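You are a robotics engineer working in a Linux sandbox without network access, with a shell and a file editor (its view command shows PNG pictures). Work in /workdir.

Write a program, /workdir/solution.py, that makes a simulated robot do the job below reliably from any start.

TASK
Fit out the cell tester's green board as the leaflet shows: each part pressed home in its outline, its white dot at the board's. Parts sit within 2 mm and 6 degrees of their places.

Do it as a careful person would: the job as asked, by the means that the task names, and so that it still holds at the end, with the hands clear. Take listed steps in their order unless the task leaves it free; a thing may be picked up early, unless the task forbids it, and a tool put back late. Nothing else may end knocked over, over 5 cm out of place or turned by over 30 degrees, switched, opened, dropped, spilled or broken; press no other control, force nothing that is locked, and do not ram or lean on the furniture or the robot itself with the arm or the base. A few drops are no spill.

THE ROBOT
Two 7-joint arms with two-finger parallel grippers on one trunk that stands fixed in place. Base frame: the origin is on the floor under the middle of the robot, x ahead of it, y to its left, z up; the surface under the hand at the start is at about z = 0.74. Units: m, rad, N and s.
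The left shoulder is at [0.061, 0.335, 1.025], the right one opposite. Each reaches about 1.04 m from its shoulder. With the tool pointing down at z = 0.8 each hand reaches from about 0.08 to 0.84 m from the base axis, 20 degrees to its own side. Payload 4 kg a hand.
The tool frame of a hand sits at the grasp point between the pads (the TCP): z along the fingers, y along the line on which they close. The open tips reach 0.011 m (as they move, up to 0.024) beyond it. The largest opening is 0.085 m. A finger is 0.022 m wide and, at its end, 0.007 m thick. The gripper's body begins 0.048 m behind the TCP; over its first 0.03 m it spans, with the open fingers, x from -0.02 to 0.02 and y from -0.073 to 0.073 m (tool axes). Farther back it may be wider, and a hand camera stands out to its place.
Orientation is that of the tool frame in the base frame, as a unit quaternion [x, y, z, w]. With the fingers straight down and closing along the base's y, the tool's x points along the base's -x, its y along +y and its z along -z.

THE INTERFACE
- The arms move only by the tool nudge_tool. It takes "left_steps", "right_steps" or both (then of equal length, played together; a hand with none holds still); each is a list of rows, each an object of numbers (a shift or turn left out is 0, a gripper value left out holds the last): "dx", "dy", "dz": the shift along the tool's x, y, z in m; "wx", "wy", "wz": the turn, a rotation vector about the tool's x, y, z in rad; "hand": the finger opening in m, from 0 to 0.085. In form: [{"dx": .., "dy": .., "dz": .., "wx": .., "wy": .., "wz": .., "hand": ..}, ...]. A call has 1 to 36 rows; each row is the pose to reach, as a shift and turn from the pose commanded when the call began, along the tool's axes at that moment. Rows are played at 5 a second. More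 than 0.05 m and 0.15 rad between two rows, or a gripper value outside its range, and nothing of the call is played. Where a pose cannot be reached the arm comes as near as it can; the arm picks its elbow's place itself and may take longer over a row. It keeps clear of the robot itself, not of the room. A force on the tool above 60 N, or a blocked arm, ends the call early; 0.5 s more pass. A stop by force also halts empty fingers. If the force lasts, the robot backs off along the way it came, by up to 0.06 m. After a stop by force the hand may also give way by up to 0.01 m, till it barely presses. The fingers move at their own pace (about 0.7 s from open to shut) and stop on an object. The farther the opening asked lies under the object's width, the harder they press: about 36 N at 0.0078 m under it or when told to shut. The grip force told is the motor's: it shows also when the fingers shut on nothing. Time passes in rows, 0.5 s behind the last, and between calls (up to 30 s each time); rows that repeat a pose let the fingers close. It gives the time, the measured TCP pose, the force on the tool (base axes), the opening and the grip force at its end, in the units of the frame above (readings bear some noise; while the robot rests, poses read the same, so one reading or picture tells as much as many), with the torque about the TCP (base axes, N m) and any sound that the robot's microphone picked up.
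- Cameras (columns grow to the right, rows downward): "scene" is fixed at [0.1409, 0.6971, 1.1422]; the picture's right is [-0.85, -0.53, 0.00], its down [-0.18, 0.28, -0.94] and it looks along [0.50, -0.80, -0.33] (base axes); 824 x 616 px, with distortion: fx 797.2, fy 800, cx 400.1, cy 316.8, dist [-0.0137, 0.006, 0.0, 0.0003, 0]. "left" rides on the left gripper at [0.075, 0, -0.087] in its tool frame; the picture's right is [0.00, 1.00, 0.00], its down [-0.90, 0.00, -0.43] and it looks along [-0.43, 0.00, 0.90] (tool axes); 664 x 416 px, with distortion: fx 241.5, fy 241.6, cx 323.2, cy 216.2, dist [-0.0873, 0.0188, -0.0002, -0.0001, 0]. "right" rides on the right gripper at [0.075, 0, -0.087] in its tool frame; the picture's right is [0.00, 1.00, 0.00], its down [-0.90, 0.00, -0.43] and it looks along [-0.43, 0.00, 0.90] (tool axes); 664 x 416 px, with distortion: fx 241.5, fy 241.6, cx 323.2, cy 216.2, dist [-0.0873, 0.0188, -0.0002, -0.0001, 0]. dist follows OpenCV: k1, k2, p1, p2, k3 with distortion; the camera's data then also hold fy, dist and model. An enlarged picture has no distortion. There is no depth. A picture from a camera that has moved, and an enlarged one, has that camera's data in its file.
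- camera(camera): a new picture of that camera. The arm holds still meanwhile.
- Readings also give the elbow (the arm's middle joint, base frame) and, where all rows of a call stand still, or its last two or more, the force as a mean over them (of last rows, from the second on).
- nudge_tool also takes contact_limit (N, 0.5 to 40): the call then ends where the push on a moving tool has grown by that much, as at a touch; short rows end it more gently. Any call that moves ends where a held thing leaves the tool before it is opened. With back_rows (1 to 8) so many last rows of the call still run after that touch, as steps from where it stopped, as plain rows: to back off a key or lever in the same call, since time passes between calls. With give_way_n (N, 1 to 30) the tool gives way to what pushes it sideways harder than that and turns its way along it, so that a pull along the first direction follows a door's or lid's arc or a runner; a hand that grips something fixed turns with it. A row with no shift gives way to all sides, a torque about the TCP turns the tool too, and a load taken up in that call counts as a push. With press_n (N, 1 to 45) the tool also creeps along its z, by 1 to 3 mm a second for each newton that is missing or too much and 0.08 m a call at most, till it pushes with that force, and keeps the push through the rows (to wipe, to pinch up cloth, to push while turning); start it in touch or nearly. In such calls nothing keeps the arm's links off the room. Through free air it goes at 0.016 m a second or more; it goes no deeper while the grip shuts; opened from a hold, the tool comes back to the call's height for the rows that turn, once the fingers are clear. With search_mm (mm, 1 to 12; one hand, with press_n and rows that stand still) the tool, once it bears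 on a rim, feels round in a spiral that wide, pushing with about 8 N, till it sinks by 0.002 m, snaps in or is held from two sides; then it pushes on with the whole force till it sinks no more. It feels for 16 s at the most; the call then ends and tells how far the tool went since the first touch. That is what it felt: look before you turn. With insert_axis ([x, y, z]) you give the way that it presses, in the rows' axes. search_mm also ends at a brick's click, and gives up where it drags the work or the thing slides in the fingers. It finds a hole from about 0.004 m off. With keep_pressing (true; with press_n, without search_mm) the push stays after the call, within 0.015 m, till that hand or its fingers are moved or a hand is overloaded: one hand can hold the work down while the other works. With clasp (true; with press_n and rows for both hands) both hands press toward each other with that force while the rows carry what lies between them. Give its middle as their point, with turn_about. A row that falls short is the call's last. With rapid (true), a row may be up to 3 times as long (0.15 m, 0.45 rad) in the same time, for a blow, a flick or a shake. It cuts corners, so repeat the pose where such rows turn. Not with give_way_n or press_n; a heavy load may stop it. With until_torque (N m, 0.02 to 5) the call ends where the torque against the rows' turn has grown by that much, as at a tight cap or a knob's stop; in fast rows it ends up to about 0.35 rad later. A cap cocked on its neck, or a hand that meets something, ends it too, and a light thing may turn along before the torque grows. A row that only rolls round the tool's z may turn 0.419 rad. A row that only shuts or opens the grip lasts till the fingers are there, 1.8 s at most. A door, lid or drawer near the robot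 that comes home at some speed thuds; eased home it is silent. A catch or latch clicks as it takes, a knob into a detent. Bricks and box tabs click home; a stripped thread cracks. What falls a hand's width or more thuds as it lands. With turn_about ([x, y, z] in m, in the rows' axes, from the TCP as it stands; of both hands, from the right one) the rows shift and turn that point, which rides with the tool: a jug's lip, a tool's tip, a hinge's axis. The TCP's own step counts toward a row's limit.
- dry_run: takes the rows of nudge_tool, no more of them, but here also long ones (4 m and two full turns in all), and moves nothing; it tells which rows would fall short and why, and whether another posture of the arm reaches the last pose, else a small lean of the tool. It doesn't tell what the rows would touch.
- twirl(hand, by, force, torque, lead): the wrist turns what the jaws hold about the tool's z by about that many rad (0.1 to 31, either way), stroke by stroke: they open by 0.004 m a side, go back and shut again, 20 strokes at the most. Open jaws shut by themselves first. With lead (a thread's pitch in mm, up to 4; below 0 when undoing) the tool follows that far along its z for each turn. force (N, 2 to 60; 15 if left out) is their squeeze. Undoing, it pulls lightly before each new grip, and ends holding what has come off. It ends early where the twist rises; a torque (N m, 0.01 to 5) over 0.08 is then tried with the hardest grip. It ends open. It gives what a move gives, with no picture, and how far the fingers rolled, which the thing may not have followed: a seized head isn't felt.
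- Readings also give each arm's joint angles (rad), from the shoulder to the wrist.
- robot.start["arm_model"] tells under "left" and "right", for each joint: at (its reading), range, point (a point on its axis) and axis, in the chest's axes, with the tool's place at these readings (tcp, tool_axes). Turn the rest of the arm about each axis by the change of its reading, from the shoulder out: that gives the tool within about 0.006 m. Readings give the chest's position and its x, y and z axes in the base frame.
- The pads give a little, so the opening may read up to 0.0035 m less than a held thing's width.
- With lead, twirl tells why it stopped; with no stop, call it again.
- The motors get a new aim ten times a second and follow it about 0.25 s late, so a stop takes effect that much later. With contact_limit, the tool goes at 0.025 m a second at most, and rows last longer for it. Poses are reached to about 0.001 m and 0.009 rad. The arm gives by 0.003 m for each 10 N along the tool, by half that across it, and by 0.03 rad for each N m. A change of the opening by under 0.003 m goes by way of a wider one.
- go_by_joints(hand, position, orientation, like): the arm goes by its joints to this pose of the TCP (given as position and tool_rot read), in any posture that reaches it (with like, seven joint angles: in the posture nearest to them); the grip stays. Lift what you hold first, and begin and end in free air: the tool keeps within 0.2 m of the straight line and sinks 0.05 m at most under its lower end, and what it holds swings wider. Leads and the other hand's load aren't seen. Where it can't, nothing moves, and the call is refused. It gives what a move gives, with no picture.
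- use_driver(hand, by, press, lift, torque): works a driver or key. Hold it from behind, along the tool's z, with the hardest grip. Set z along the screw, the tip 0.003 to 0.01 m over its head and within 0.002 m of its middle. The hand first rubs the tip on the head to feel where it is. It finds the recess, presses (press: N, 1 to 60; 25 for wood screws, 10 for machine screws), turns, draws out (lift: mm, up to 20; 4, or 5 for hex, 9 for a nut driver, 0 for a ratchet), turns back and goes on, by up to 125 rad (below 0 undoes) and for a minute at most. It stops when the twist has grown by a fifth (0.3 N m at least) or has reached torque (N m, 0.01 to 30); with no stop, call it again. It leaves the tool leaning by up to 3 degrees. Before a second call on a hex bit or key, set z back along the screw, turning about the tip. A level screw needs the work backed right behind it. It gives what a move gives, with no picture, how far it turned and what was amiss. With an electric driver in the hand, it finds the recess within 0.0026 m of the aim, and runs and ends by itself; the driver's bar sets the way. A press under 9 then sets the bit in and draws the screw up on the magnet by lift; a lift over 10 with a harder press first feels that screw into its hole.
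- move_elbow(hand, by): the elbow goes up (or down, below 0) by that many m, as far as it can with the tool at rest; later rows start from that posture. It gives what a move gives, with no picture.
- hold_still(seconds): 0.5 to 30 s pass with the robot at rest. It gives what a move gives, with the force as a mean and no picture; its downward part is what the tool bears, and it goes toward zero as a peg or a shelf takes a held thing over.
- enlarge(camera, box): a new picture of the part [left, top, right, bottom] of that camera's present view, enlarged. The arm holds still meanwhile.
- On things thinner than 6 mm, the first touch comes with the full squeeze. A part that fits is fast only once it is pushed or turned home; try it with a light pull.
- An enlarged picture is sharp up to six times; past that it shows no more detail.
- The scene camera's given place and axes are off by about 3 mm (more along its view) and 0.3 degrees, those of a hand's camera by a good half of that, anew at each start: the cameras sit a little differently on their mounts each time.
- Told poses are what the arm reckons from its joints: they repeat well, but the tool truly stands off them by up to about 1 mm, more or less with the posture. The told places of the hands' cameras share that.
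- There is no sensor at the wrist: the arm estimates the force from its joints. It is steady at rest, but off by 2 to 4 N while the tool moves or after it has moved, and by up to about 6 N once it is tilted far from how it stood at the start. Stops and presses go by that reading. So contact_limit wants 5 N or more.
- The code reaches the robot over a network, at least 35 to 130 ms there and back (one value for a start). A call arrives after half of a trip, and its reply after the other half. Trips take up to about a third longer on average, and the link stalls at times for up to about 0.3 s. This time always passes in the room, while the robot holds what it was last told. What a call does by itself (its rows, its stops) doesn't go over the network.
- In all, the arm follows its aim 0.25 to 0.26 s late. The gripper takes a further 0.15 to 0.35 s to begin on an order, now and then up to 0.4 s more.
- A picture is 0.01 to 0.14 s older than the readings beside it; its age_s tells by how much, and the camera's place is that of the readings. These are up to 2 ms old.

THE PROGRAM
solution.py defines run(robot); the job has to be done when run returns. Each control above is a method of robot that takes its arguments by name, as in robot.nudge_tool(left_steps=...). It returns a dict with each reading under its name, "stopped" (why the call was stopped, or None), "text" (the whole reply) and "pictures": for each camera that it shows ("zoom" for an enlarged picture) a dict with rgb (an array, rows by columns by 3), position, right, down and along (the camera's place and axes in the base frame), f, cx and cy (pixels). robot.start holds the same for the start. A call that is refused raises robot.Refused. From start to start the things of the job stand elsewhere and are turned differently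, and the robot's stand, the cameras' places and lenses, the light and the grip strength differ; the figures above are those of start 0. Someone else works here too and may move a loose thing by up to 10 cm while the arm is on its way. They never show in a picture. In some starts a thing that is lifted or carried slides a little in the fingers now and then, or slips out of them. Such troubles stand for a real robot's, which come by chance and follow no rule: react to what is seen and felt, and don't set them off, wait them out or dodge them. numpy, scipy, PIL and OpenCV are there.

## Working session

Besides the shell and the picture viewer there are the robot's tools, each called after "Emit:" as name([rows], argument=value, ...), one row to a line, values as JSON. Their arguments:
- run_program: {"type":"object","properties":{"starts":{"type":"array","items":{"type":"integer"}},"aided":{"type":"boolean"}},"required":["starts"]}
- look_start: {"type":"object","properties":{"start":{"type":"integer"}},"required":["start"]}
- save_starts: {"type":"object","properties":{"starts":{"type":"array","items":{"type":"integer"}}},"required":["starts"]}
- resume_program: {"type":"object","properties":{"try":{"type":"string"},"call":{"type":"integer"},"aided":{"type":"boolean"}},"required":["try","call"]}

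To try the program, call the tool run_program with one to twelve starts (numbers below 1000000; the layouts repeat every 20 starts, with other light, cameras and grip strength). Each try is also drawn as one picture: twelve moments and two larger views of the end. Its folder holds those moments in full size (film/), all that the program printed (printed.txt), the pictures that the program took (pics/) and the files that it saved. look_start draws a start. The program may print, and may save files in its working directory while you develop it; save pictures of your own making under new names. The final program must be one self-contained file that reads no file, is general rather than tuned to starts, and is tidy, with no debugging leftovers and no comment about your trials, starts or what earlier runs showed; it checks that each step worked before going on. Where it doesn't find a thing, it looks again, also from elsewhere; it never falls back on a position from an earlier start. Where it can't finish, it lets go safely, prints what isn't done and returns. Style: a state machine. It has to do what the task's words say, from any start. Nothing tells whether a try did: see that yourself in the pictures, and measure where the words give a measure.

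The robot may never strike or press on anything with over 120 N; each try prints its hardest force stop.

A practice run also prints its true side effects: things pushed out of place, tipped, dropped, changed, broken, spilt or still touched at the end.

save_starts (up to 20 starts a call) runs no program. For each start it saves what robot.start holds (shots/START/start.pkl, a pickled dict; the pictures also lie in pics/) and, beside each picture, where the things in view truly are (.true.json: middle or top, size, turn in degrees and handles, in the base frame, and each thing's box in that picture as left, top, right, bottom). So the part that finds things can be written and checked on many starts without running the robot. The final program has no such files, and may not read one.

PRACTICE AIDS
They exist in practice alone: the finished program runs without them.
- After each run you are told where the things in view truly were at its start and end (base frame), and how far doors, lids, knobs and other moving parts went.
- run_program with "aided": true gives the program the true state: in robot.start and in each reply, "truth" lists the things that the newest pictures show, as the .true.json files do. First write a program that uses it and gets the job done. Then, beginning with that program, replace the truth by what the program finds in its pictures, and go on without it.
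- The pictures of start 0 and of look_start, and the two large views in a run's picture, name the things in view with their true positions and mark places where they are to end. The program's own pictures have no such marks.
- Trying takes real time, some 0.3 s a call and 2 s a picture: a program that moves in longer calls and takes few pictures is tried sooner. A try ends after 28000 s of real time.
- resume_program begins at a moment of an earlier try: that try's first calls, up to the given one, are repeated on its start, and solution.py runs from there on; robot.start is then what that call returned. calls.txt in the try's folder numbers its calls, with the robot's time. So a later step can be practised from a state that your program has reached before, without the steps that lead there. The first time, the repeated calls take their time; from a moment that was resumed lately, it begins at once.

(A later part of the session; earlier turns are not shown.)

```bash
cd /workdir; cat src/70_plan*
```

```text
# ---------------------------------------------------------------- planning grasps

STANDOFF = 0.05
TIGHT, ROOMY = 0.005, 0.011
MOST_LEAN = 62 * DEG
CAMERA_PLACE = (0.075, 0, -0.087)
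MOST_COST = 25.0
SKIM = 0.6 * MM


class Grasps:
    """Ways to pinch a part: the tool's poses in the part's frame, the widths, and what each costs
    for merely holding the part and for pressing it home."""

    def __init__(self, poses, widths, holding, pressing):
        self.poses = np.reshape(poses, (-1, 4, 4))
        self.widths, self.holding, self.pressing = (np.atleast_1d(column) for column in (widths, holding, pressing))

    def __len__(self):
        return len(self.widths)

    def __getitem__(self, chosen):
        return Grasps(self.poses[chosen], self.widths[chosen], self.holding[chosen], self.pressing[chosen])

    def twisted(self, angle):
        return Grasps(frame(turn(angle * EZ)) @ self.poses, self.widths, self.holding, self.pressing)

    def room(self, pose, obstacles, spare=TIGHT, boxes=slice(None)):
        """How far the hand stays from obstacles, for each grasp of a part that has this pose."""
        room = np.zeros(len(self))
        for width in set(self.widths):
            chosen = self.widths == width
            room[chosen] = hand_boxes(width, spare)[boxes].room(pose @ self.poses[chosen], obstacles)
        return room


def grip_costs(face, width, axes, place):
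    """The costs of holding and of pressing with pads that touch some of a face's points."""
    x, _, z = ((face - place) @ axes).T
    tip = tip_reach(width)
    depth = np.minimum(PAD_HALF_WIDTH - abs(x), tip - z) / MM
    touched = face[(depth > 0) & (z > tip - 0.036)] / MM
    if depth.max() < 2.4 or not len(touched):
        return math.inf, math.inf
    span = np.linalg.norm(np.ptp(touched, axis=0))
    holding = (max(5.5 - depth.max(), 0) / 1.4) ** 2 + (max(11 - span, 0) / 6) ** 2
    aside = np.linalg.norm(touched.mean(0)[:2])
    slant = math.acos(np.clip(-axes[2, 2], -1, 1))
    parallax = math.acos(unit(place + axes @ CAMERA_PLACE)[2])
    poorly_seen = 3.5 * (width < 0.008) + min((max(30 * DEG - parallax, 0) / (12 * DEG)) ** 2, 1.5)
    return holding, 1.5 * holding + poorly_seen + (aside / 4) ** 2 + (slant / 0.55) ** 2 + 10 * abs(place[:2] @ axes[:2, 0])


def grip_faces(kind):
    """For each way of pinching a kind: the closing direction, the width, and the points that the pads may touch."""
    for axis, width, half, foot, top in kind.grips:
        angles = np.arange(12) * math.pi / 6 if axis is None else (axis * math.pi / 2, axis * math.pi / 2 + math.pi)
        for angle in angles:
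            closing = turn(angle * EZ) @ EX
            u, v = np.meshgrid(np.linspace(-half, half, math.ceil(half) + 2), np.linspace(foot, top, math.ceil(top - foot) + 1))
            yield closing, width * MM, (u.reshape(-1, 1) * np.cross(EZ, closing) + v.reshape(-1, 1) * EZ) * MM


@functools.lru_cache(None)
def all_grasps(kind):
    found = []
    for closing, width, face in grip_faces(kind):
        tip = tip_reach(width)
        for angle in np.arange(-150, 151, 15) * DEG:
            along = turn(angle * closing) @ -EZ
            axes = np.stack([np.cross(closing, along), closing, along], 1)
            x, _, z = (face @ axes).T
            shifts = np.ptp(x) / 2 + PAD_HALF_WIDTH - np.array([4, 5.5, 9]) * MM
            depths = z.min() + np.array([2.5, 3.2, 4, 4.8, 5.6, 7, 8.5, 10, 12, 14, 17, 20]) * MM
            for shift, depth in itertools.product((0, *shifts, *-shifts), depths[depths < z.max() + 6.5 * MM]):
                place = axes @ ((x.min() + x.max()) / 2 + shift, 0, depth - tip)
                costs = grip_costs(face, width, axes, place)
                if costs[0] < 6 and ((kind.corners - place) @ along).min() > tip - 0.04:
                    found.append((frame(axes, place), width, *costs))
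    return Grasps(*map(np.array, zip(*found)))


def corner_grasps(kind, pose):
    """Ways to pinch a part that has this pose by its outermost corners or edges. They do for no more than carrying it."""
    corners, found = apply(pose, kind.corners), []
    edge = pose[:3, np.argmin(abs(pose[2, :3]))]
    for yaw in math.atan2(edge[1], edge[0]) + np.arange(0, 360, 6) * DEG:
        reach = corners @ tool_axes(yaw)[:, 1]
        ends = [corners[abs(reach - end) < 0.3 * MM] for end in (reach.min(), reach.max())]
        touches = np.array([(*end[:, :2].mean(0), end[:, 2].max()) for end in ends])
        width, step = round(np.ptp(reach), 3), max(max(end[:, 2].min() for end in ends) - touches[:, 2].min(), 0)
        for lean in np.array([0, -10, 10, -20, 20, -30, 30]) * DEG:
            axes = tool_axes(yaw) @ turn(lean * EY)
            x, y, z = (touches @ axes).T
            slack, slant = PAD_HALF_WIDTH - 2 * MM - np.ptp(x) / 2, math.hypot(np.ptp(x), step) / width
            for shift in (0, -slack, slack) if slack > 0 and slant < 0.55 else ():
                tip = axes @ (x.mean() + shift, y.mean(), z.max())
                depth = min((tip[2] - PAD_HALF_WIDTH * abs(math.sin(lean)) - corners[:, 2].min()) / math.cos(lean), 7 * MM)
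                if depth > 1.2 * MM:
                    tool = inverse(pose) @ back(frame(axes, tip), tip_reach(width) - depth)
                    found.append((tool, width, 4 + 8 * slant + 150 * abs(shift) + 4 * abs(lean), math.inf))
    return Grasps(*map(np.array, zip(*found))) if found else all_grasps(kind)[:0]


def present_grasp(kind, held):
    """The grasp that a hand really has on a part that sits in it like this."""
    tool = inverse(held)
    closing, width, face = max(grip_faces(kind), key=lambda way: way[0] @ tool[:3, 1])
    if closing @ tool[:3, 1] < math.cos(9 * DEG) and not kind.round:
        return Grasps(tool, round(np.ptp(kind.corners @ tool[:3, 1]), 3), 6.0, math.inf)
    costs = grip_costs(face, width, tool[:3, :3], tool[:3, 3])
    return Grasps(tool, width, *np.minimum(costs, (6.0, 14.0)))


def room_cost(lack):
    """What it costs to have so much less room than is wanted."""
    lack = np.maximum(lack / MM, 0)
    return np.where(lack > 3, np.inf, (lack / 1.3) ** 2 + 3 * np.maximum(lack - 1.7, 0))


def arm_costs(arm, tools):
    """What it costs an arm to come to each of some poses along the tool's axis."""
    return arm.strain(tools) + 0.3 * arm.strain(back(tools, STANDOFF))


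def hand_costs(grasps, pose, obstacles, costs):
    """Adds to each grasp's cost that of the hand's lean and of its room, on a part that has this pose."""
    lean = np.arccos(np.clip(-(pose @ grasps.poses)[:, 2, 2], -1, 1))
    costs = costs + np.where(lean > MOST_LEAN, np.inf, (lean / 0.8) ** 2)
    obstacles = obstacles.near(pose[:3, 3], 0.3)
    for boxes, wanted in ((slice(0, 4), 2.5 * MM), (slice(4, None), 6 * MM)):
        left = costs < MOST_COST
        costs[left] += room_cost(wanted - grasps[left].room(pose, obstacles, boxes=boxes))
    return np.where(costs < MOST_COST, costs, np.inf)


def reach_costs(arm, grasps, pose, obstacles, costs):
    return hand_costs(grasps, pose, obstacles, costs + arm_costs(arm, pose @ grasps.poses))


Plan = collections.namedtuple("Plan", "cost arm grasp way")
Seating = collections.namedtuple("Seating", "seat")
Handover = collections.namedtuple("Handover", "pose grasp")
Resting = collections.namedtuple("Resting", "pose")
Carry = collections.namedtuple("Carry", "")
Shove = collections.namedtuple("Shove", "start stroke")
NO_PLAN = Plan(math.inf, None, None, None)


def cheapest(*plans):
    return min(plans, key=lambda plan: plan.cost)


class Planner:
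    """Finds how a part gets into its slot: directly, from hand to hand, or by way of the table.

    The grasps of a round part are twisted so that some close along the given direction of its frame.
    """

    def __init__(self, world, link, part, slot, closing):
        self.world, self.link, self.part, self.slot = world, link, part, slot
        self.obstacles = world.obstacles(part)
        self.twist = math.atan2(closing[1], closing[0]) if part.kind.round else 0.0
        self.grasps = all_grasps(part.kind).twisted(self.twist)
        self.passing_cost = 2.0 + 3 * max(slot.passes - 1, 0)
        self.resting_cost = 4.0 + 3 * max(slot.rests - 1, 0)

    def seating(self, arm, grasps, short=0.0):
        """For each grasp, the cost of pressing the part to so far short of home, and the best pose to seat it in."""
        seats = np.array(self.world.seats(self.slot))
        costs = np.array([reach_costs(arm, grasps, shifted(seat, short * EZ), self.obstacles, grasps.pressing) for seat in seats])
        return costs.min(0), seats[costs.argmin(0)]

    def seatings(self):
        """For each arm, what seating costs with each of the part's grasps, and the poses for it."""
        grasps, seats = self.grasps, np.array(self.world.seats(self.slot))
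        lowest = np.where(grasps.pressing < 8, grasps.pressing, np.inf)
        hands = np.array([hand_costs(grasps, seat, self.obstacles, lowest) for seat in seats[:self.part.kind.symmetry or 1]])
        found = {}
        for arm in self.link.arms:
            costs = np.array([hand + arm_costs(arm, seat @ grasps.poses) for hand, seat in zip(hands, seats)])
            found[arm] = costs.min(0), seats[costs.argmin(0)]
        return found

    def meeting(self, giver, given, taken):
        """The cheapest pose in front of the board for a part to pass between two grasps, and its cost."""
        left, right = (given, taken) if giver.side > 0 else (taken, given)
        apart, together = right.poses[0, :3, 2] - left.poses[0, :3, 2], right.poses[0, :3, 2] + left.poses[0, :3, 2]
        local = axes_along(EY, -EZ) @ axes_along(apart, together + 0.01 * left.poses[0, :3, 0]).T
        angles = list(itertools.product((-20, 0, 20), (0, -25, -50, -75), (-25, 0, 25)))
        x, middle = self.world.board[0, 3], self.part.kind.middle
        places = np.array(list(itertools.product((x - 0.115, x - 0.15), (-0.08, 0, 0.08), self.world.level + np.array([0.07, 0.11]))))
        poses = np.array([frame(rotation, place - rotation @ middle) for place in places
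                          for rotation in Rotation.from_euler("xyz", angles, degrees=True).as_matrix() @ local])
        cost = np.repeat(12 * (places[:, 2] - self.world.level) + 8 * (x - 0.115 - places[:, 0]), len(angles))
        for arm, grasp in ((giver, given), (self.link.other(giver), taken)):
            tools = poses @ grasp.poses[0]
            cost += arm_costs(arm, tools) + (np.arccos(np.clip(-tools[:, 2, 2], -1, 1)) / 1.3) ** 2
        for k in np.argsort(cost)[:12]:
            if np.isfinite(cost[k]) and min(grasp.room(poses[k], self.obstacles)[0] for grasp in (given, taken)) >= 0.01:
                return cost[k], poses[k]
        return math.inf, None

    def passings(self, given, taken, costs, bound):
        """Adds to the costs of some grasps that of taking the part from a hand that holds it."""
        hand = hand_boxes(given.widths[0], TIGHT).at(given.poses[0])
        costs = np.where(taken.poses[:, :3, 2] @ given.poses[0, :3, 2] < 0.55, costs, np.inf)
        for boxes, wanted in ((slice(0, 2), 3 * MM), (slice(2, None), 5 * MM)):
            left = costs < bound
            costs[left] += room_cost(wanted - taken[left].room(np.eye(4), hand, ROOMY, boxes))
        return np.where(costs < bound, costs, np.inf)

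    def hidden(self, given, taken):
        """The share of the part that the giving hand hides from the taking hand's camera."""
        eye = apply(back(taken.poses[0], 0.03), CAMERA_PLACE)
        points = self.part.kind.shape.surface(eye)[0][::3]
        return hand_boxes(given.widths[0]).at(given.poses[0]).hide(points, eye).mean()

    def handover(self, giver, grasps, costs, bound):
        """The cheapest plan under a bound in which one of these grasps passes the part to the other hand."""
        seating = self.seatings[self.link.other(giver)][0]
        chosen = np.argsort(seating)[:300]
        taken, seating = self.grasps[chosen], seating[chosen] + self.passing_cost
        pairs, best = [], NO_PLAN
        for k in np.argsort(costs)[:250]:
            if costs[k] + seating[0] < bound:
                passing = self.passings(grasps[[k]], taken, seating + costs[k], bound)
                pairs += [(passing[j], k, j) for j in np.argsort(passing)[:8] if np.isfinite(passing[j])]
                bound = min(bound, passing.min() + 5)
        for cost, k, j in sorted(pairs)[:80]:
            if cost < best.cost:
                cost += (self.hidden(grasps[[k]], taken[[j]]) / 0.55) ** 3
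                extra, pose = self.meeting(giver, grasps[[k]], taken[[j]])
                best = cheapest(best, Plan(cost + extra, giver, grasps[[k]], Handover(pose, taken[[j]])))
        return best

    def stopovers(self):
        """Poses for the part on a free spot of the table, each with the cost of going on from there."""
        kind, spot, grasps = self.part.kind, self.world.free_spot(self.part), self.grasps
        poses, reach = [], {arm: [] for arm in self.link.arms}
        for up in kind.rests:
            rotation = turn(swing(turn(self.twist * EZ) @ up, EZ))
            first = frame(rotation, spot - rotation @ kind.middle)
            first = shifted(first, (self.world.level - kind.boxes.lowest(first)) * EZ)
            hand = hand_costs(grasps, first, self.obstacles[:1], np.zeros(len(grasps)))
            left = np.isfinite(hand)
            for yaw in np.arange(0, 360, 30) * DEG:
                poses.append(turned(first, yaw * EZ, spot))
                for arm in self.link.arms:
                    reach[arm].append(hand.copy())
                    reach[arm][-1][left] += arm_costs(arm, poses[-1] @ grasps.poses[left])
        values = np.full(len(poses), np.inf)
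        for _ in range(2):
            onward = {arm: np.minimum(self.seatings[arm][0], (reach[arm] + values[:, None]).min(0) + grasps.holding + self.resting_cost)
                      for arm in self.link.arms}
            values = np.min([(reach[arm] + onward[arm]).min(1) for arm in self.link.arms], 0)
        return poses, np.minimum(values, 20 + 0.01 * np.arange(len(poses)))

    def resting(self, arm, grasps, costs, bound):
        """The cheapest plan under a bound in which one of these grasps sets the part down to be taken anew."""
        chosen = np.argsort(costs)[:200]
        grasps, costs, best = grasps[chosen], costs[chosen] + self.resting_cost, NO_PLAN
        poses, values = self.stopovers
        for k in np.argsort(values):
            if costs[0] + values[k] < min(bound, best.cost):
                total = reach_costs(arm, grasps, poses[k], self.obstacles, np.zeros(len(grasps))) + costs + values[k]
                best = cheapest(best, Plan(total.min(), arm, grasps[[total.argmin()]], Resting(poses[k])))
        return best

    def detours(self, best, options):
        """A plan, or a cheaper one by way of the other hand or the table; options are arms, grasps and costs so far."""
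        for detour, least in ((self.handover, self.passing_cost), (self.resting, self.resting_cost)):
            for arm, grasps, costs in options:
                if (costs + grasps.holding).min() + least < best.cost:
                    best = cheapest(best, detour(arm, grasps, costs + grasps.holding, best.cost))
        return best

    def carry(self):
        """The cheapest plan in which the part is taken by its corners, and laid where there is room round it."""
        pose, spot, best = self.part.pose, self.world.free_spot(self.part), NO_PLAN
        grasps = corner_grasps(self.part.kind, pose)
        if self.part.kind.round or not len(grasps) or np.linalg.norm((spot - self.part.middle)[:2]) < 0.04:
            return best
        for arm in self.link.arms:
            costs = reach_costs(arm, grasps, pose, self.obstacles, grasps.holding) + self.repeats(arm, pose @ grasps.poses)
            best = cheapest(best, Plan(4 + costs.min(), arm, grasps[[costs.argmin()]], Carry()))
        return best

    def slides(self, things):
        """Ways along which the part can slide to where it has more room, each with its price, the cheapest first."""
        part, found, lengths = self.part, [], np.arange(0, 0.085, 0.004)
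        for bearing in np.arange(0, 360, 10) * DEG:
            strokes = np.outer(lengths, turn(bearing * EZ) @ EY)
            room = part.kind.boxes.room([shifted(part.pose, stroke) for stroke in strokes], things, 0.016)
            free = (np.minimum.accumulate(room) > min(room[0], MM) - 0.5 * MM) & self.world.on_bench(part.middle + strokes)
            prices = np.where(free & (lengths > 0.007) & (room > room[0] + 1.5 * MM), 25 * lengths - 400 * room, np.inf)
            found.append((prices.min(), bearing, strokes[prices.argmin()]))
        return sorted((entry for entry in found if np.isfinite(entry[0])), key=lambda entry: entry[0])

    def touches(self, bearing):
        """Poses from which shut fingers can push the part along a bearing, and their prices."""
        part, pads = self.part, hand_boxes(0.0)[:2]
        way, across = turn(bearing * EZ)[:, 1], turn(bearing * EZ)[:, 0]
        body = part.kind.boxes.at(part.pose)
        corners = body.corners()
        points = np.concatenate([(share * corners[:, :, None] + (1 - share) * corners[:, None]).reshape(-1, 3) for share in (0.25, 0.5)])
        behind, beside = (part.middle - points) @ way, (points - part.middle) @ across
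        tools, prices = [], []
        for quarters, aside, space in itertools.product(range(4), np.array([0, -3, 3, -6, 6, -9, 9]) * MM, (4 * MM, 2 * MM)):
            depth, breadth = np.roll((0.007, PAD_HALF_WIDTH), quarters)
            faced = abs(beside - aside) < breadth + MM
            if not faced.any():
                continue
            top = points[faced & (behind > behind[faced].max() - 5 * MM), 2].max()
            tip = part.middle - (behind[faced].max() + depth + space) * way + aside * across
            floor = self.world.floor(tip + np.array([a * way + b * across for a in (-depth, depth, 0.02) for b in (-breadth, breadth)])).max()
            tip[2] = max(floor + (2 * MM if top > floor + 6 * MM else SKIM), top - 9 * MM)
            for lean in SLIGHT_LEANS:
                tools.append(back(frame(tool_axes(bearing + quarters * math.pi / 2, lean), tip), tip_reach(0.0)))
                tools[-1][2, 3] += tip[2] - pads.lowest(tools[-1])
                prices.append(200 * abs(aside) + 300 * max(6 * MM - top + tip[2], 0) - 300 * space + quarters % 2 + 6 * np.linalg.norm(lean))
        tools = np.array(tools)
        ahead = frame(None, 0.009 * way + SKIM * EZ) @ tools
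        fitting = (pads.room(tools, body) > MM) & (pads.room(ahead, body) < 0)
        return tools[fitting], np.array(prices)[fitting]

    def shove(self):
        """The cheapest plan in which shut fingers push the part away from what it lies against."""
        part, hand, best, starts = self.part, hand_boxes(0.0), NO_PLAN, {}
        things = self.obstacles[1:].near(part.middle, 0.3)
        things = things[things.corners()[..., 2].max(1) > part.kind.boxes.lowest(part.pose) + 1.5 * MM]
        for price, bearing, slide in self.slides(things):
            price += (16 if leaning(part.kind, part.pose) else 26) + 3 * self.slot.shoves + 60 * max(slide[0], 0)
            if price - 1.5 > best.cost:
                break
            if bearing not in starts:
                tools, costs = self.touches(bearing)
                starts[bearing] = tools, costs + room_cost(1.5 * MM - hand.room(tools, things))
            (tools, costs), stroke = starts[bearing], slide + 0.004 * unit(slide)
            for k in np.argsort(costs)[:10]:
                if price + costs[k] < best.cost:
                    way = np.array([shifted(tools[k], share * stroke) for share in np.linspace(0, 1, 6)])
                    cost = price + costs[k] + room_cost(1.5 * MM - hand.room(way[1:], things).min())
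                    best = cheapest(best, *(Plan(cost + arm_costs(arm, way).max() + self.repeats(arm, tools[k]), arm, None, Shove(tools[k], stroke))
                                            for arm in self.link.arms))
        return best

    def repeats(self, arm, tools):
        """What it costs to try again what has been tried in vain."""
        return sum(2 * (angles_between(tools[..., :3, :3], tool[:3, :3]) < 0.4) for by, tool in self.slot.tried if by is arm)

    def from_table(self):
        """The cheapest plan for a part that lies loose."""
        pose, options, best = self.part.pose, [], NO_PLAN
        tools = pose @ self.grasps.poses
        hand = hand_costs(self.grasps, pose, self.obstacles, np.zeros(len(tools)))
        for arm in self.link.arms:
            turning = angles_between(tools[:, :3, :3], arm.aim[:3, :3])
            nearby = (turning < 0.3) & (np.linalg.norm(arm.aim[:3, 3] - self.part.middle) < 0.12)
            costs = hand + arm_costs(arm, tools) + self.repeats(arm, tools) + 0.05 * turning - 0.7 * nearby
            seating, seats = self.seatings[arm]
            k = np.argmin(costs + seating)
            best = cheapest(best, Plan(costs[k] + seating[k], arm, self.grasps[[k]], Seating(seats[k])))
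            left = costs < MOST_COST
            if left.any():
                options.append((arm, self.grasps[left], costs[left]))
        best = self.detours(best, options)
        if best.cost > (13 if leaning(self.part.kind, pose) else 22):
            best = cheapest(best, self.carry(), self.shove())
        return best

    def from_hand(self, arm):
        """The cheapest plan for a part that an arm holds. Where its fingers lack room, it may go in half way."""
        grasp, best = present_grasp(self.part.kind, arm.held), NO_PLAN
        if not np.isfinite(grasp.pressing[0]):
            return best
        for short in (0, 1.5 * MM, 3 * MM):
            costs, seats = self.seating(arm, grasp, short)
            best = cheapest(best, Plan(costs[0] + 1.3 * short / MM, arm, grasp, Seating(seats[0])))
        return self.detours(best, [(arm, grasp, np.zeros(1))])
```

```bash
cd /workdir; cat src/90_job*
```

```text
# ---------------------------------------------------------------- the job

BENCH_LEVEL = 0.74
HOVER = 0.004
FEEL, TOUCH, FEED, PRESS = 6.0, 9.0, 14.0, 24.0
MOST_STEPS = 70


def widest_spare(grasp, pose, obstacles):
    """How much wider than the part the hand may open round it."""
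    obstacles = obstacles.near(pose[:3, 3], 0.15)
    wanted = min(grasp.room(pose, obstacles)[0] - 0.3 * MM, 2 * MM)
    return next(spare for spare in (0.014, ROOMY, 0.009, 0.007, TIGHT) if grasp.room(pose, obstacles, spare)[0] > wanted)


class Job:
    """The state machine. Each state does one step, checks it, and gives the state that comes next."""

    def __init__(self, robot):
        self.link = Link(robot)
        board = rough_board([plain_view(robot.start["pictures"]["scene"])], BENCH_LEVEL + BOARD_HEIGHT)
        if board is None:
            board = frame(turn(-EZ * math.pi / 2), (*np.mean(WORKSPACE, 1), BENCH_LEVEL + BOARD_HEIGHT))
        self.world = World(board)
        self.world.leaflet = find_leaflet([], board, BENCH_LEVEL)
        self.pilot = Pilot(self.link, self.world)
        self.scout = Scout(self.link, self.world, self.pilot)
        self.slot, self.part, self.plan, self.seat = self.world.slots[0], None, NO_PLAN, None
        self.surveyed = self.checked = False
        self.snaps = 0

    @property
    def arm(self):
        return self.plan.arm

    @property
    def snapped(self):
        """Tells whether a snap has been heard since the pressing began."""
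        return self.link.snaps > self.snaps

    def run(self):
        state = self.survey
        while state:
            self.slot.steps += 1
            try:
                if self.slot.steps == MOST_STEPS:
                    raise Trouble(f"the {self.slot.kind.name} takes too many tries")
                state = state()
            except (Trouble, self.link.robot.Refused) as trouble:
                print("Trouble:", trouble)
                self.slot.troubles += 1
                state = self.recover if self.slot.steps < MOST_STEPS + 8 else None
        undone = [slot.kind.name for slot in self.world.slots if not slot.done]
        print("Not fitted: " + ", ".join(undone) if undone else "All parts are fitted.")

    # ---- states that find things

    def survey(self):
        """Finds the board, the trays and the parts."""
        views = self.scout.survey(0.03 * (self.slot.troubles % 3))
        if not views:
            self.slot.steps += 15
            raise Trouble("the green board was not found")
        board = self.scout.visit_board(self.world.board[:3, 3], 0.17, 0.06)[2]
        self.world.raise_level(board[2, 3] - self.world.board[2, 3])
        card = KINDS["card"]
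        self.world.parts = [Part(card, holder) for holder in self.world.holders(card)]
        self.scout.find_parts(views, KINDS.values())
        self.surveyed = True
        return self.choose

    def choose(self):
        """Takes up the leaflet's next place, and a part for it."""
        slot = next((slot for slot in self.world.slots if not slot.done and slot.steps < MOST_STEPS), None)
        if slot is None:
            return self.finish if self.checked else self.check
        self.slot = slot
        if slot.part:
            return self.verify
        parts = self.world.loose(slot.kind)
        if not parts:
            return self.search
        self.part = min(parts, key=lambda part: part.troubles // 2 - self.world.over_board(part.middle) - part.middle[1] - (part is self.part))
        return self.approach

    def search(self):
        """Looks for a part that is not where it was."""
        kind, known = self.slot.kind, list(self.world.parts)
        lost = self.part if self.part and self.part.kind is kind and self.part not in known else None
        point = (lost.middle if lost else self.world.board[:3, 3]) * (1, 1, 0)
        point[2] = self.world.floor(point) + 0.012
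        self.part = None
        self.scout.search(kind, point, self.slot.begun)
        if not self.world.loose(kind):
            self.slot.steps += 20
            raise Trouble(f"no {kind.name} was found")
        self.part = next((part for part in self.world.parts if part not in known), None)
        return self.choose

    def approach(self):
        """Brings a hand before the part, and sees that it lies as the plan has it."""
        part = self.part
        for _ in range(4):
            if not (part.sure or part.kind.round):
                self.scout.find_dot(part)
            self.plan, planned = Planner(self.world, self.link, part, self.slot, part.pose[2, :3] + 0.05 * EX).from_table(), part.pose
            if isinstance(self.plan.way, Shove):
                return self.shove
            if not self.arm:
                self.world.parts.remove(part)
                self.slot.steps += 5
                return self.search
            grasp = self.plan.grasp
            room = grasp.room(planned, self.world.obstacles(part))[0]
            self.slot.tried.append((self.arm, planned @ grasp.poses[0]))
            self.pilot.travel(self.arm, back(planned @ grasp.poses[0], STANDOFF), grasp.widths[0] + 0.014)
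            if not self.scout.confirm(self.arm, part):
                self.world.parts.remove(part)
                return self.search
            self.slot.tried.pop()
            shift, angle = gap(planned, part.pose)
            roomy = grasp.room(part.pose, self.world.obstacles(part))[0] > min(room, MM) - 0.6 * MM
            if (part.sure or part.kind.round) and shift < 0.008 and angle < 0.15 and roomy:
                return self.pick
        raise Trouble(f"the {part.kind.name} is seen differently each time")

    # ---- states that move a part

    def shove(self):
        """Slides a part away from what it lies against, so that the fingers find room round it."""
        arm, (start, stroke) = self.arm, self.plan.way
        self.slot.shoves += 1
        self.slot.tried.append((arm, start))
        self.pilot.travel(arm, shifted(start, STANDOFF * EZ), 0.03)
        planned = self.part.pose
        if self.scout.confirm(arm, self.part) and gap(planned, self.part.pose)[0] < 0.006:
            start = shifted(start, (self.part.pose - planned)[:3, 3] * (1, 1, 0))
            arm.go(shifted(start, 0.02 * EZ), 0.0)
            arm.settle(shifted(start, 0.02 * EZ), 0.7 * MM)
            skimming = hand_boxes(0.0).lowest(start) < self.world.floor(apply(start, tip_reach(0.0) * EZ)) + 2 * SKIM
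            free = arm.go(start, step=0.002, contact_limit=FEEL) and arm.settle(start, 0.7 * MM, contact_limit=FEEL)
            if not free or skimming and not arm.lift(-0.004, 0.7 * MM, contact_limit=FEEL):
                arm.lift(MM if skimming else 1.5 * MM)
            arm.go(shifted(arm.aim, stroke), step=0.003, contact_limit=FEEL)
            arm.go(shifted(arm.aim, STANDOFF * EZ - 0.005 * unit(stroke)), step=0.01)
        self.world.parts.remove(self.part)
        return self.search

    def take(self, arm, grasp, pose, spare, feel=False):
        """Closes a hand on a part that has this pose, if need be with the tips down on the floor beside it."""
        tool, width = pose @ grasp.poses[0], grasp.widths[0]
        arm.go(back(tool, 0.03), width + spare)
        arm.settle(back(tool, 0.03), 0.7 * MM)
        free = arm.go(tool, step=0.005, contact_limit=TOUCH) and arm.settle(tool, 0.7 * MM, contact_limit=TOUCH)
        if gap(arm.pose, tool)[0] < 0.003:
            if feel and not (free and arm.lift(-0.004, 0.7 * MM, contact_limit=FEEL)):
                arm.lift(tip_reach(width) - tip_reach(width + spare))
            arm.grip(0.0)
            if -0.004 < arm.width - width < 0.002 and arm.width > 0.001:
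                arm.held = arm.taken = frame(None, (inverse(arm.pose) @ tool)[:3, 3] * (1, 0, 1)) @ inverse(grasp.poses[0])
                arm.load = self.part
                self.part.sure = self.part.kind.name != "buzzer"
                return
            arm.grip(width + spare)
        arm.go(back(tool, STANDOFF))
        self.slot.tried.append((arm, tool))
        self.part.troubles += 1
        raise Trouble(f"the {self.part.kind.name} was not gripped")

    def pick(self):
        """Takes the part from where it lies."""
        arm, part, grasp = self.arm, self.part, self.plan.grasp
        obstacles = self.world.obstacles(part)
        floored = grasp.room(shifted(part.pose, -2.5 * MM * EZ), obstacles, boxes=slice(0, 2))[0] < 0
        self.take(arm, grasp, part.pose, widest_spare(grasp, part.pose, obstacles), floored and grasp.holding[0] > 0.5)
        self.world.parts.remove(part)
        self.slot.begun = True
        way_out = part.pose[:3, 2] if part.kind.name == "card" and part.pose[2, 2] > 0.9 else EZ
        if not (arm.go(shifted(arm.aim, 0.012 * way_out), step=0.004) and arm.lift(0.04)):
            raise Trouble(f"the {part.kind.name} did not come up")
        return self.inspect

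    def measure_hold(self, arm):
        """Sees how the part sits in a hand. Gives the picture, and tells whether the part has slid."""
        arm.rest()
        kind, tool = self.part.kind, arm.pose
        prior, before = tool @ arm.taken, arm.held
        middle = apply(prior, kind.middle)
        view = arm.look(middle, kind.radius + 0.005)
        if arm.width < 0.001:
            raise Trouble(f"the {kind.name} has left the hand")
        if kind.name == "knob":
            prior = right_way_round(kind, prior, view)
        y, sight = tool[:3, 1], unit(middle - view.eye)
        axes = axes_along(sight, y)
        firm, loose = stiffness((0.0005, 0.002, 0.0003), (0.008, 0.02, 0.02), axes), stiffness((0.0005, 0.003, 0.002), (0.15, 0.02, 0.02), axes)

        def tried(hold, slides, tilts):
            starts = [shifted(turned(prior, tilt * y, middle), slide * MM * axes[:, 1]) for slide in slides for tilt in tilts]
            return likeliest(kind, [fit(kind.shape, start, [view], (2, 1.4, 1, 0.6, 0.4), hold, about=middle) for start in starts], view)

        best, slid = tried(firm, (-1.5, 0, 1.5), (0,)), tried(loose, (-3, 0, 3), (-0.15, 0, 0.15))
        if slid.edges < GOOD_EDGES - 0.1:
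            slid = tried(loose, range(-9, 10, 3), np.arange(-0.75, 0.8, 0.15))
        if slid.edges > best.edges + 0.06 and slid.evidence > best.evidence or np.linalg.norm(apply(best.pose, kind.middle) - middle) > 0.002:
            best = slid
        if best.edges < FAIR_EDGES:
            raise Trouble(f"the {kind.name} is not seen in the hand")
        arm.held = inverse(tool) @ (kind.twin(best.pose, tool @ before, 0) if kind.round else right_way_round(kind, best.pose, view))
        shift, angle = gap(arm.held, before)
        if best is slid or angle > 0.15:
            arm.taken = arm.held
        return view, shift > 0.0025 or angle > 0.1

    def inspect(self):
        """Decides where the part goes next, from how it sits in the hand."""
        arm = self.arm
        self.measure_hold(arm)
        plan = Planner(self.world, self.link, self.part, self.slot, arm.held[1, :3]).from_hand(arm)
        if not plan.arm:
            return self.put_aside
        self.plan = plan
        return {Seating: self.align if self.part.sure else self.show, Handover: self.hand_over, Resting: self.set_down}[type(plan.way)]

    def show(self):
        """Lets the other hand's camera see the pins of a part that has no other sign of its turn."""
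        self.scout.find_pins(self.arm)
        return self.inspect

    def hand_over(self):
        """Passes the part to the other hand."""
        giver, taker, kind = self.arm, self.link.other(self.arm), self.part.kind
        grasp = self.plan.way.grasp
        self.pilot.travel(giver, self.plan.way.pose @ inverse(giver.held))
        if self.measure_hold(giver)[1]:
            return self.inspect
        self.slot.passes += 1
        pose = giver.pose @ giver.held
        self.pilot.travel(taker, back(pose @ grasp.poses[0], STANDOFF), grasp.widths[0] + ROOMY, alone=False)
        taker.go(back(pose @ grasp.poses[0], 0.03))
        best = located(kind, pose, taker.look(apply(pose, kind.middle), kind.radius + 0.008))
        self.take(taker, grasp, best.pose if best.edges > FAIR_EDGES else pose, ROOMY)
        giver.load = None
        giver.grip(self.plan.grasp.widths[0] + TIGHT)
        giver.go(back(giver.aim, STANDOFF + 0.02), step=0.02)
        self.plan = self.plan._replace(arm=taker, grasp=grasp)
        return self.inspect

    def let_go(self, arm, pose):
        """Opens a hand round a part that has this pose, and lifts it clear."""
        part, grasp = arm.load, present_grasp(arm.load.kind, arm.held)
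        arm.grip(grasp.widths[0] + widest_spare(grasp, pose, self.world.obstacles()))
        arm.load, part.pose, part.clarity = None, pose, 0.0
        self.world.parts.append(part)
        arm.lift(0.025, 0.008)

    def set_down(self):
        """Lays the part on the table, to take it anew."""
        arm, pose = self.arm, self.plan.way.pose
        self.slot.rests += 1
        self.pilot.travel(arm, shifted(pose, 0.02 * EZ) @ inverse(arm.held))
        if arm.lift(-0.014, 0.004, contact_limit=FEEL):
            arm.lift(-0.011, 0.001, contact_limit=FEEL)
        if arm.width < 0.001:
            raise Trouble(f"the {self.part.kind.name} has left the hand")
        self.let_go(arm, pose)
        return self.choose

    def put_aside(self):
        """Lays the part on the table as it hangs in the hand."""
        arm, kind = self.arm, self.part.kind
        tool = arm.aim if arm.aim[2, 2] < -0.8 else frame(tool_axes(lean_and_yaw(arm.aim[:3, :3])[1]))
        pose = tool @ arm.held
        pose = shifted(pose, self.world.free_spot() - apply(pose, kind.middle))
        self.plan = self.plan._replace(way=Resting(shifted(pose, (self.world.level - arm.body.lowest(pose @ inverse(arm.held))) * EZ)))
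        return self.set_down

    # ---- states that seat a part

    def align(self):
        """Holds the part just over its socket, judging both in the same pictures."""
        arm, slot = self.arm, self.slot
        spin = inverse(self.world.board @ slot.local) @ self.plan.way.seat
        above = frame(None, (slot.lead_in + HOVER) * EZ)
        self.seat = self.plan.way.seat
        self.pilot.travel(arm, shifted(self.seat @ above, 0.003 * EZ) @ inverse(arm.held))
        for _ in range(4):
            view, slid = self.measure_hold(arm)
            if slid:
                return self.inspect
            self.seat = self.scout.board_seen(arm, [view, arm.look(self.seat[:3, 3], 0.06)]) @ slot.local @ spin
            shift, angle = gap(arm.pose @ arm.held, self.seat @ above)
            arm.settle(shifted(self.seat @ above, slot.bias) @ inverse(arm.held), np.array([0.4, 0.4, 1.5]) * MM)
            if shift < 0.004 and angle < 0.03:
                return self.enter
        raise Trouble(f"the {slot.kind.name} does not come to rest over its socket")

    def short_of_home(self):
        return (self.arm.pose @ self.arm.held - self.seat)[2, 3]

    def bear_down(self, arm, way, force):
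        """Presses down in small steps, by so far at most, till the part snaps home or the force is reached."""
        floor = arm.pose[2, 3] - way
        for _ in range(20):
            if self.snapped or arm.pose[2, 3] < floor or arm.force[2] > force or not arm.lift(-MM):
                break
        arm.rest()

    def enter(self):
        """Feeds the pins into the socket; where they meet its rim, the hand feels round for the opening."""
        arm, slot = self.arm, self.slot
        self.snaps, rim, place = self.link.snaps, slot.lead_in - 2 * MM, arm.pose[:2, 3]
        arm.lift(3 * MM - self.short_of_home(), 0.002, contact_limit=FEEL)
        self.bear_down(arm, self.short_of_home() - rim + 1.5 * MM, FEED)
        if not self.snapped and self.short_of_home() > rim:
            arm.go(shifted(arm.pose, 0.5 * MM * EZ))
            arm.play([arm.aim] * 3, press_n=10.0, search_mm=3.0, insert_axis=arm.downward)
        astray = self.short_of_home() > rim or np.linalg.norm(arm.pose[:2, 3] - place) > 0.0045 or arm.width < 0.001
        if astray and not self.snapped:
            self.part.sure = self.part.kind.name != "buzzer"
            raise Trouble(f"the {slot.kind.name} does not enter its socket")
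        return self.press

    def press(self):
        """Presses the part home and lets go."""
        arm, slot = self.arm, self.slot
        self.bear_down(arm, self.short_of_home() + 0.003, PRESS)
        aside = (arm.pose @ arm.held - self.seat)[:3, 3] * (1, 1, 0) - slot.bias
        if not self.snapped and np.linalg.norm(aside) > 1.6 * MM:
            slot.bias = 0.5 * slot.bias - 0.9 * MM * unit(aside)
            raise Trouble(f"the {slot.kind.name} has slid off its socket")
        arm.go(shifted(arm.pose, -0.5 * MM * EZ))
        self.part.seated, slot.part, slot.pushes, slot.snapped = True, self.part, 0, self.snapped
        self.let_go(arm, self.plan.way.seat)
        return self.verify

    def verify(self):
        """Looks whether the part is home. That takes two of three signs: it looks so, it snapped, it bore a push."""
        slot, part = self.slot, self.slot.part
        arm, views, board = self.scout.visit_board(part.middle, 0.17, part.kind.radius + 0.005, 0.06)
        self.seat = board @ inverse(self.world.board) @ part.pose
        height = self.scout.in_slot(slot, views[0], board)
        self.world.raise_level(0.4 * (self.seat - part.pose)[2, 3])
        seen = height is not None
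        low = seen and height < (3 if slot.snapped else 2) * MM
        if sum(map(bool, (low, slot.snapped, slot.pushes))) >= 2:
            slot.done = True
            return self.choose
        if slot.snapped or seen and slot.pushes < 2:
            self.plan = self.plan._replace(arm=arm)
            return self.push
        self.world.parts.remove(part)
        self.part, part.seated, slot.part = part, False, None
        return self.search

    def push(self):
        """Presses on the part's top with shut fingers."""
        arm, slot = self.arm, self.slot
        slot.pushes += 1
        top = apply(self.seat, slot.kind.flat)
        tools = np.array([back(frame(tool_axes(yaw * DEG, lean), top), tip_reach(0.0)) for yaw in range(0, 360, 30) for lean in SLIGHT_LEANS])
        cost = arm_costs(arm, tools) + 20 * (1 + tools[:, 2, 2]) + 0.1 * angles_between(tools[:, :3, :3], arm.aim[:3, :3])
        cost += room_cost(2.5 * MM - hand_boxes(0.0).room(tools, self.world.obstacles(slot.part)))
        if not np.isfinite(cost).any():
            raise Trouble(f"there is no way to press on the {slot.kind.name}")
        tool = shifted(tools[cost.argmin()], 0.014 * EZ)
        self.pilot.travel(arm, tool, 0.0)
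        arm.settle(tool, 0.7 * MM)
        self.snaps = self.link.snaps
        arm.lift(-0.016, 0.002, contact_limit=FEEL)
        self.bear_down(arm, arm.pose[2, 3] - tool[2, 3] + 0.018, PRESS)
        slot.snapped |= self.snapped
        arm.lift(0.03, 0.008)
        return self.verify

    # ---- states for troubles and for the end

    def recover(self):
        """Lifts the hands clear, and sees what has become of the part."""
        lost = False
        for arm in self.link.arms:
            arm.rest()
            arm.aim = arm.pose
            if arm.load and arm.width < 0.002:
                lost, arm.load.pose, arm.load = True, arm.pose @ arm.held, None
            arm.lift(max(self.world.level + TRAVEL_HEIGHT - arm.body.lowest(arm.aim), 0), 0.01)
        holder = next((arm for arm in self.link.arms if arm.load), None)
        if holder:
            self.plan = self.plan._replace(arm=holder)
            return self.inspect if self.slot.troubles % 3 and self.slot.steps < MOST_STEPS else self.put_aside
        if not self.surveyed:
            return self.survey if self.slot.steps < MOST_STEPS else None
        return self.search if lost and self.slot.steps < MOST_STEPS else self.choose

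    def check(self):
        """Looks over the whole board once more; a part that is not seen in its place gets another turn."""
        world = self.world
        arm, _, board = self.scout.visit_board(world.board[:3, 3], 0.24, 0.09)
        for slot in world.slots:
            if slot.done:
                slot.done = self.scout.in_slot(slot, arm.look(slot.part.middle, slot.kind.radius + 0.005), board) is not None
        self.checked = True
        return self.choose

    def finish(self):
        for arm in self.link.arms:
            self.pilot.park(arm)


def run(robot):
    Job(robot).run()
```

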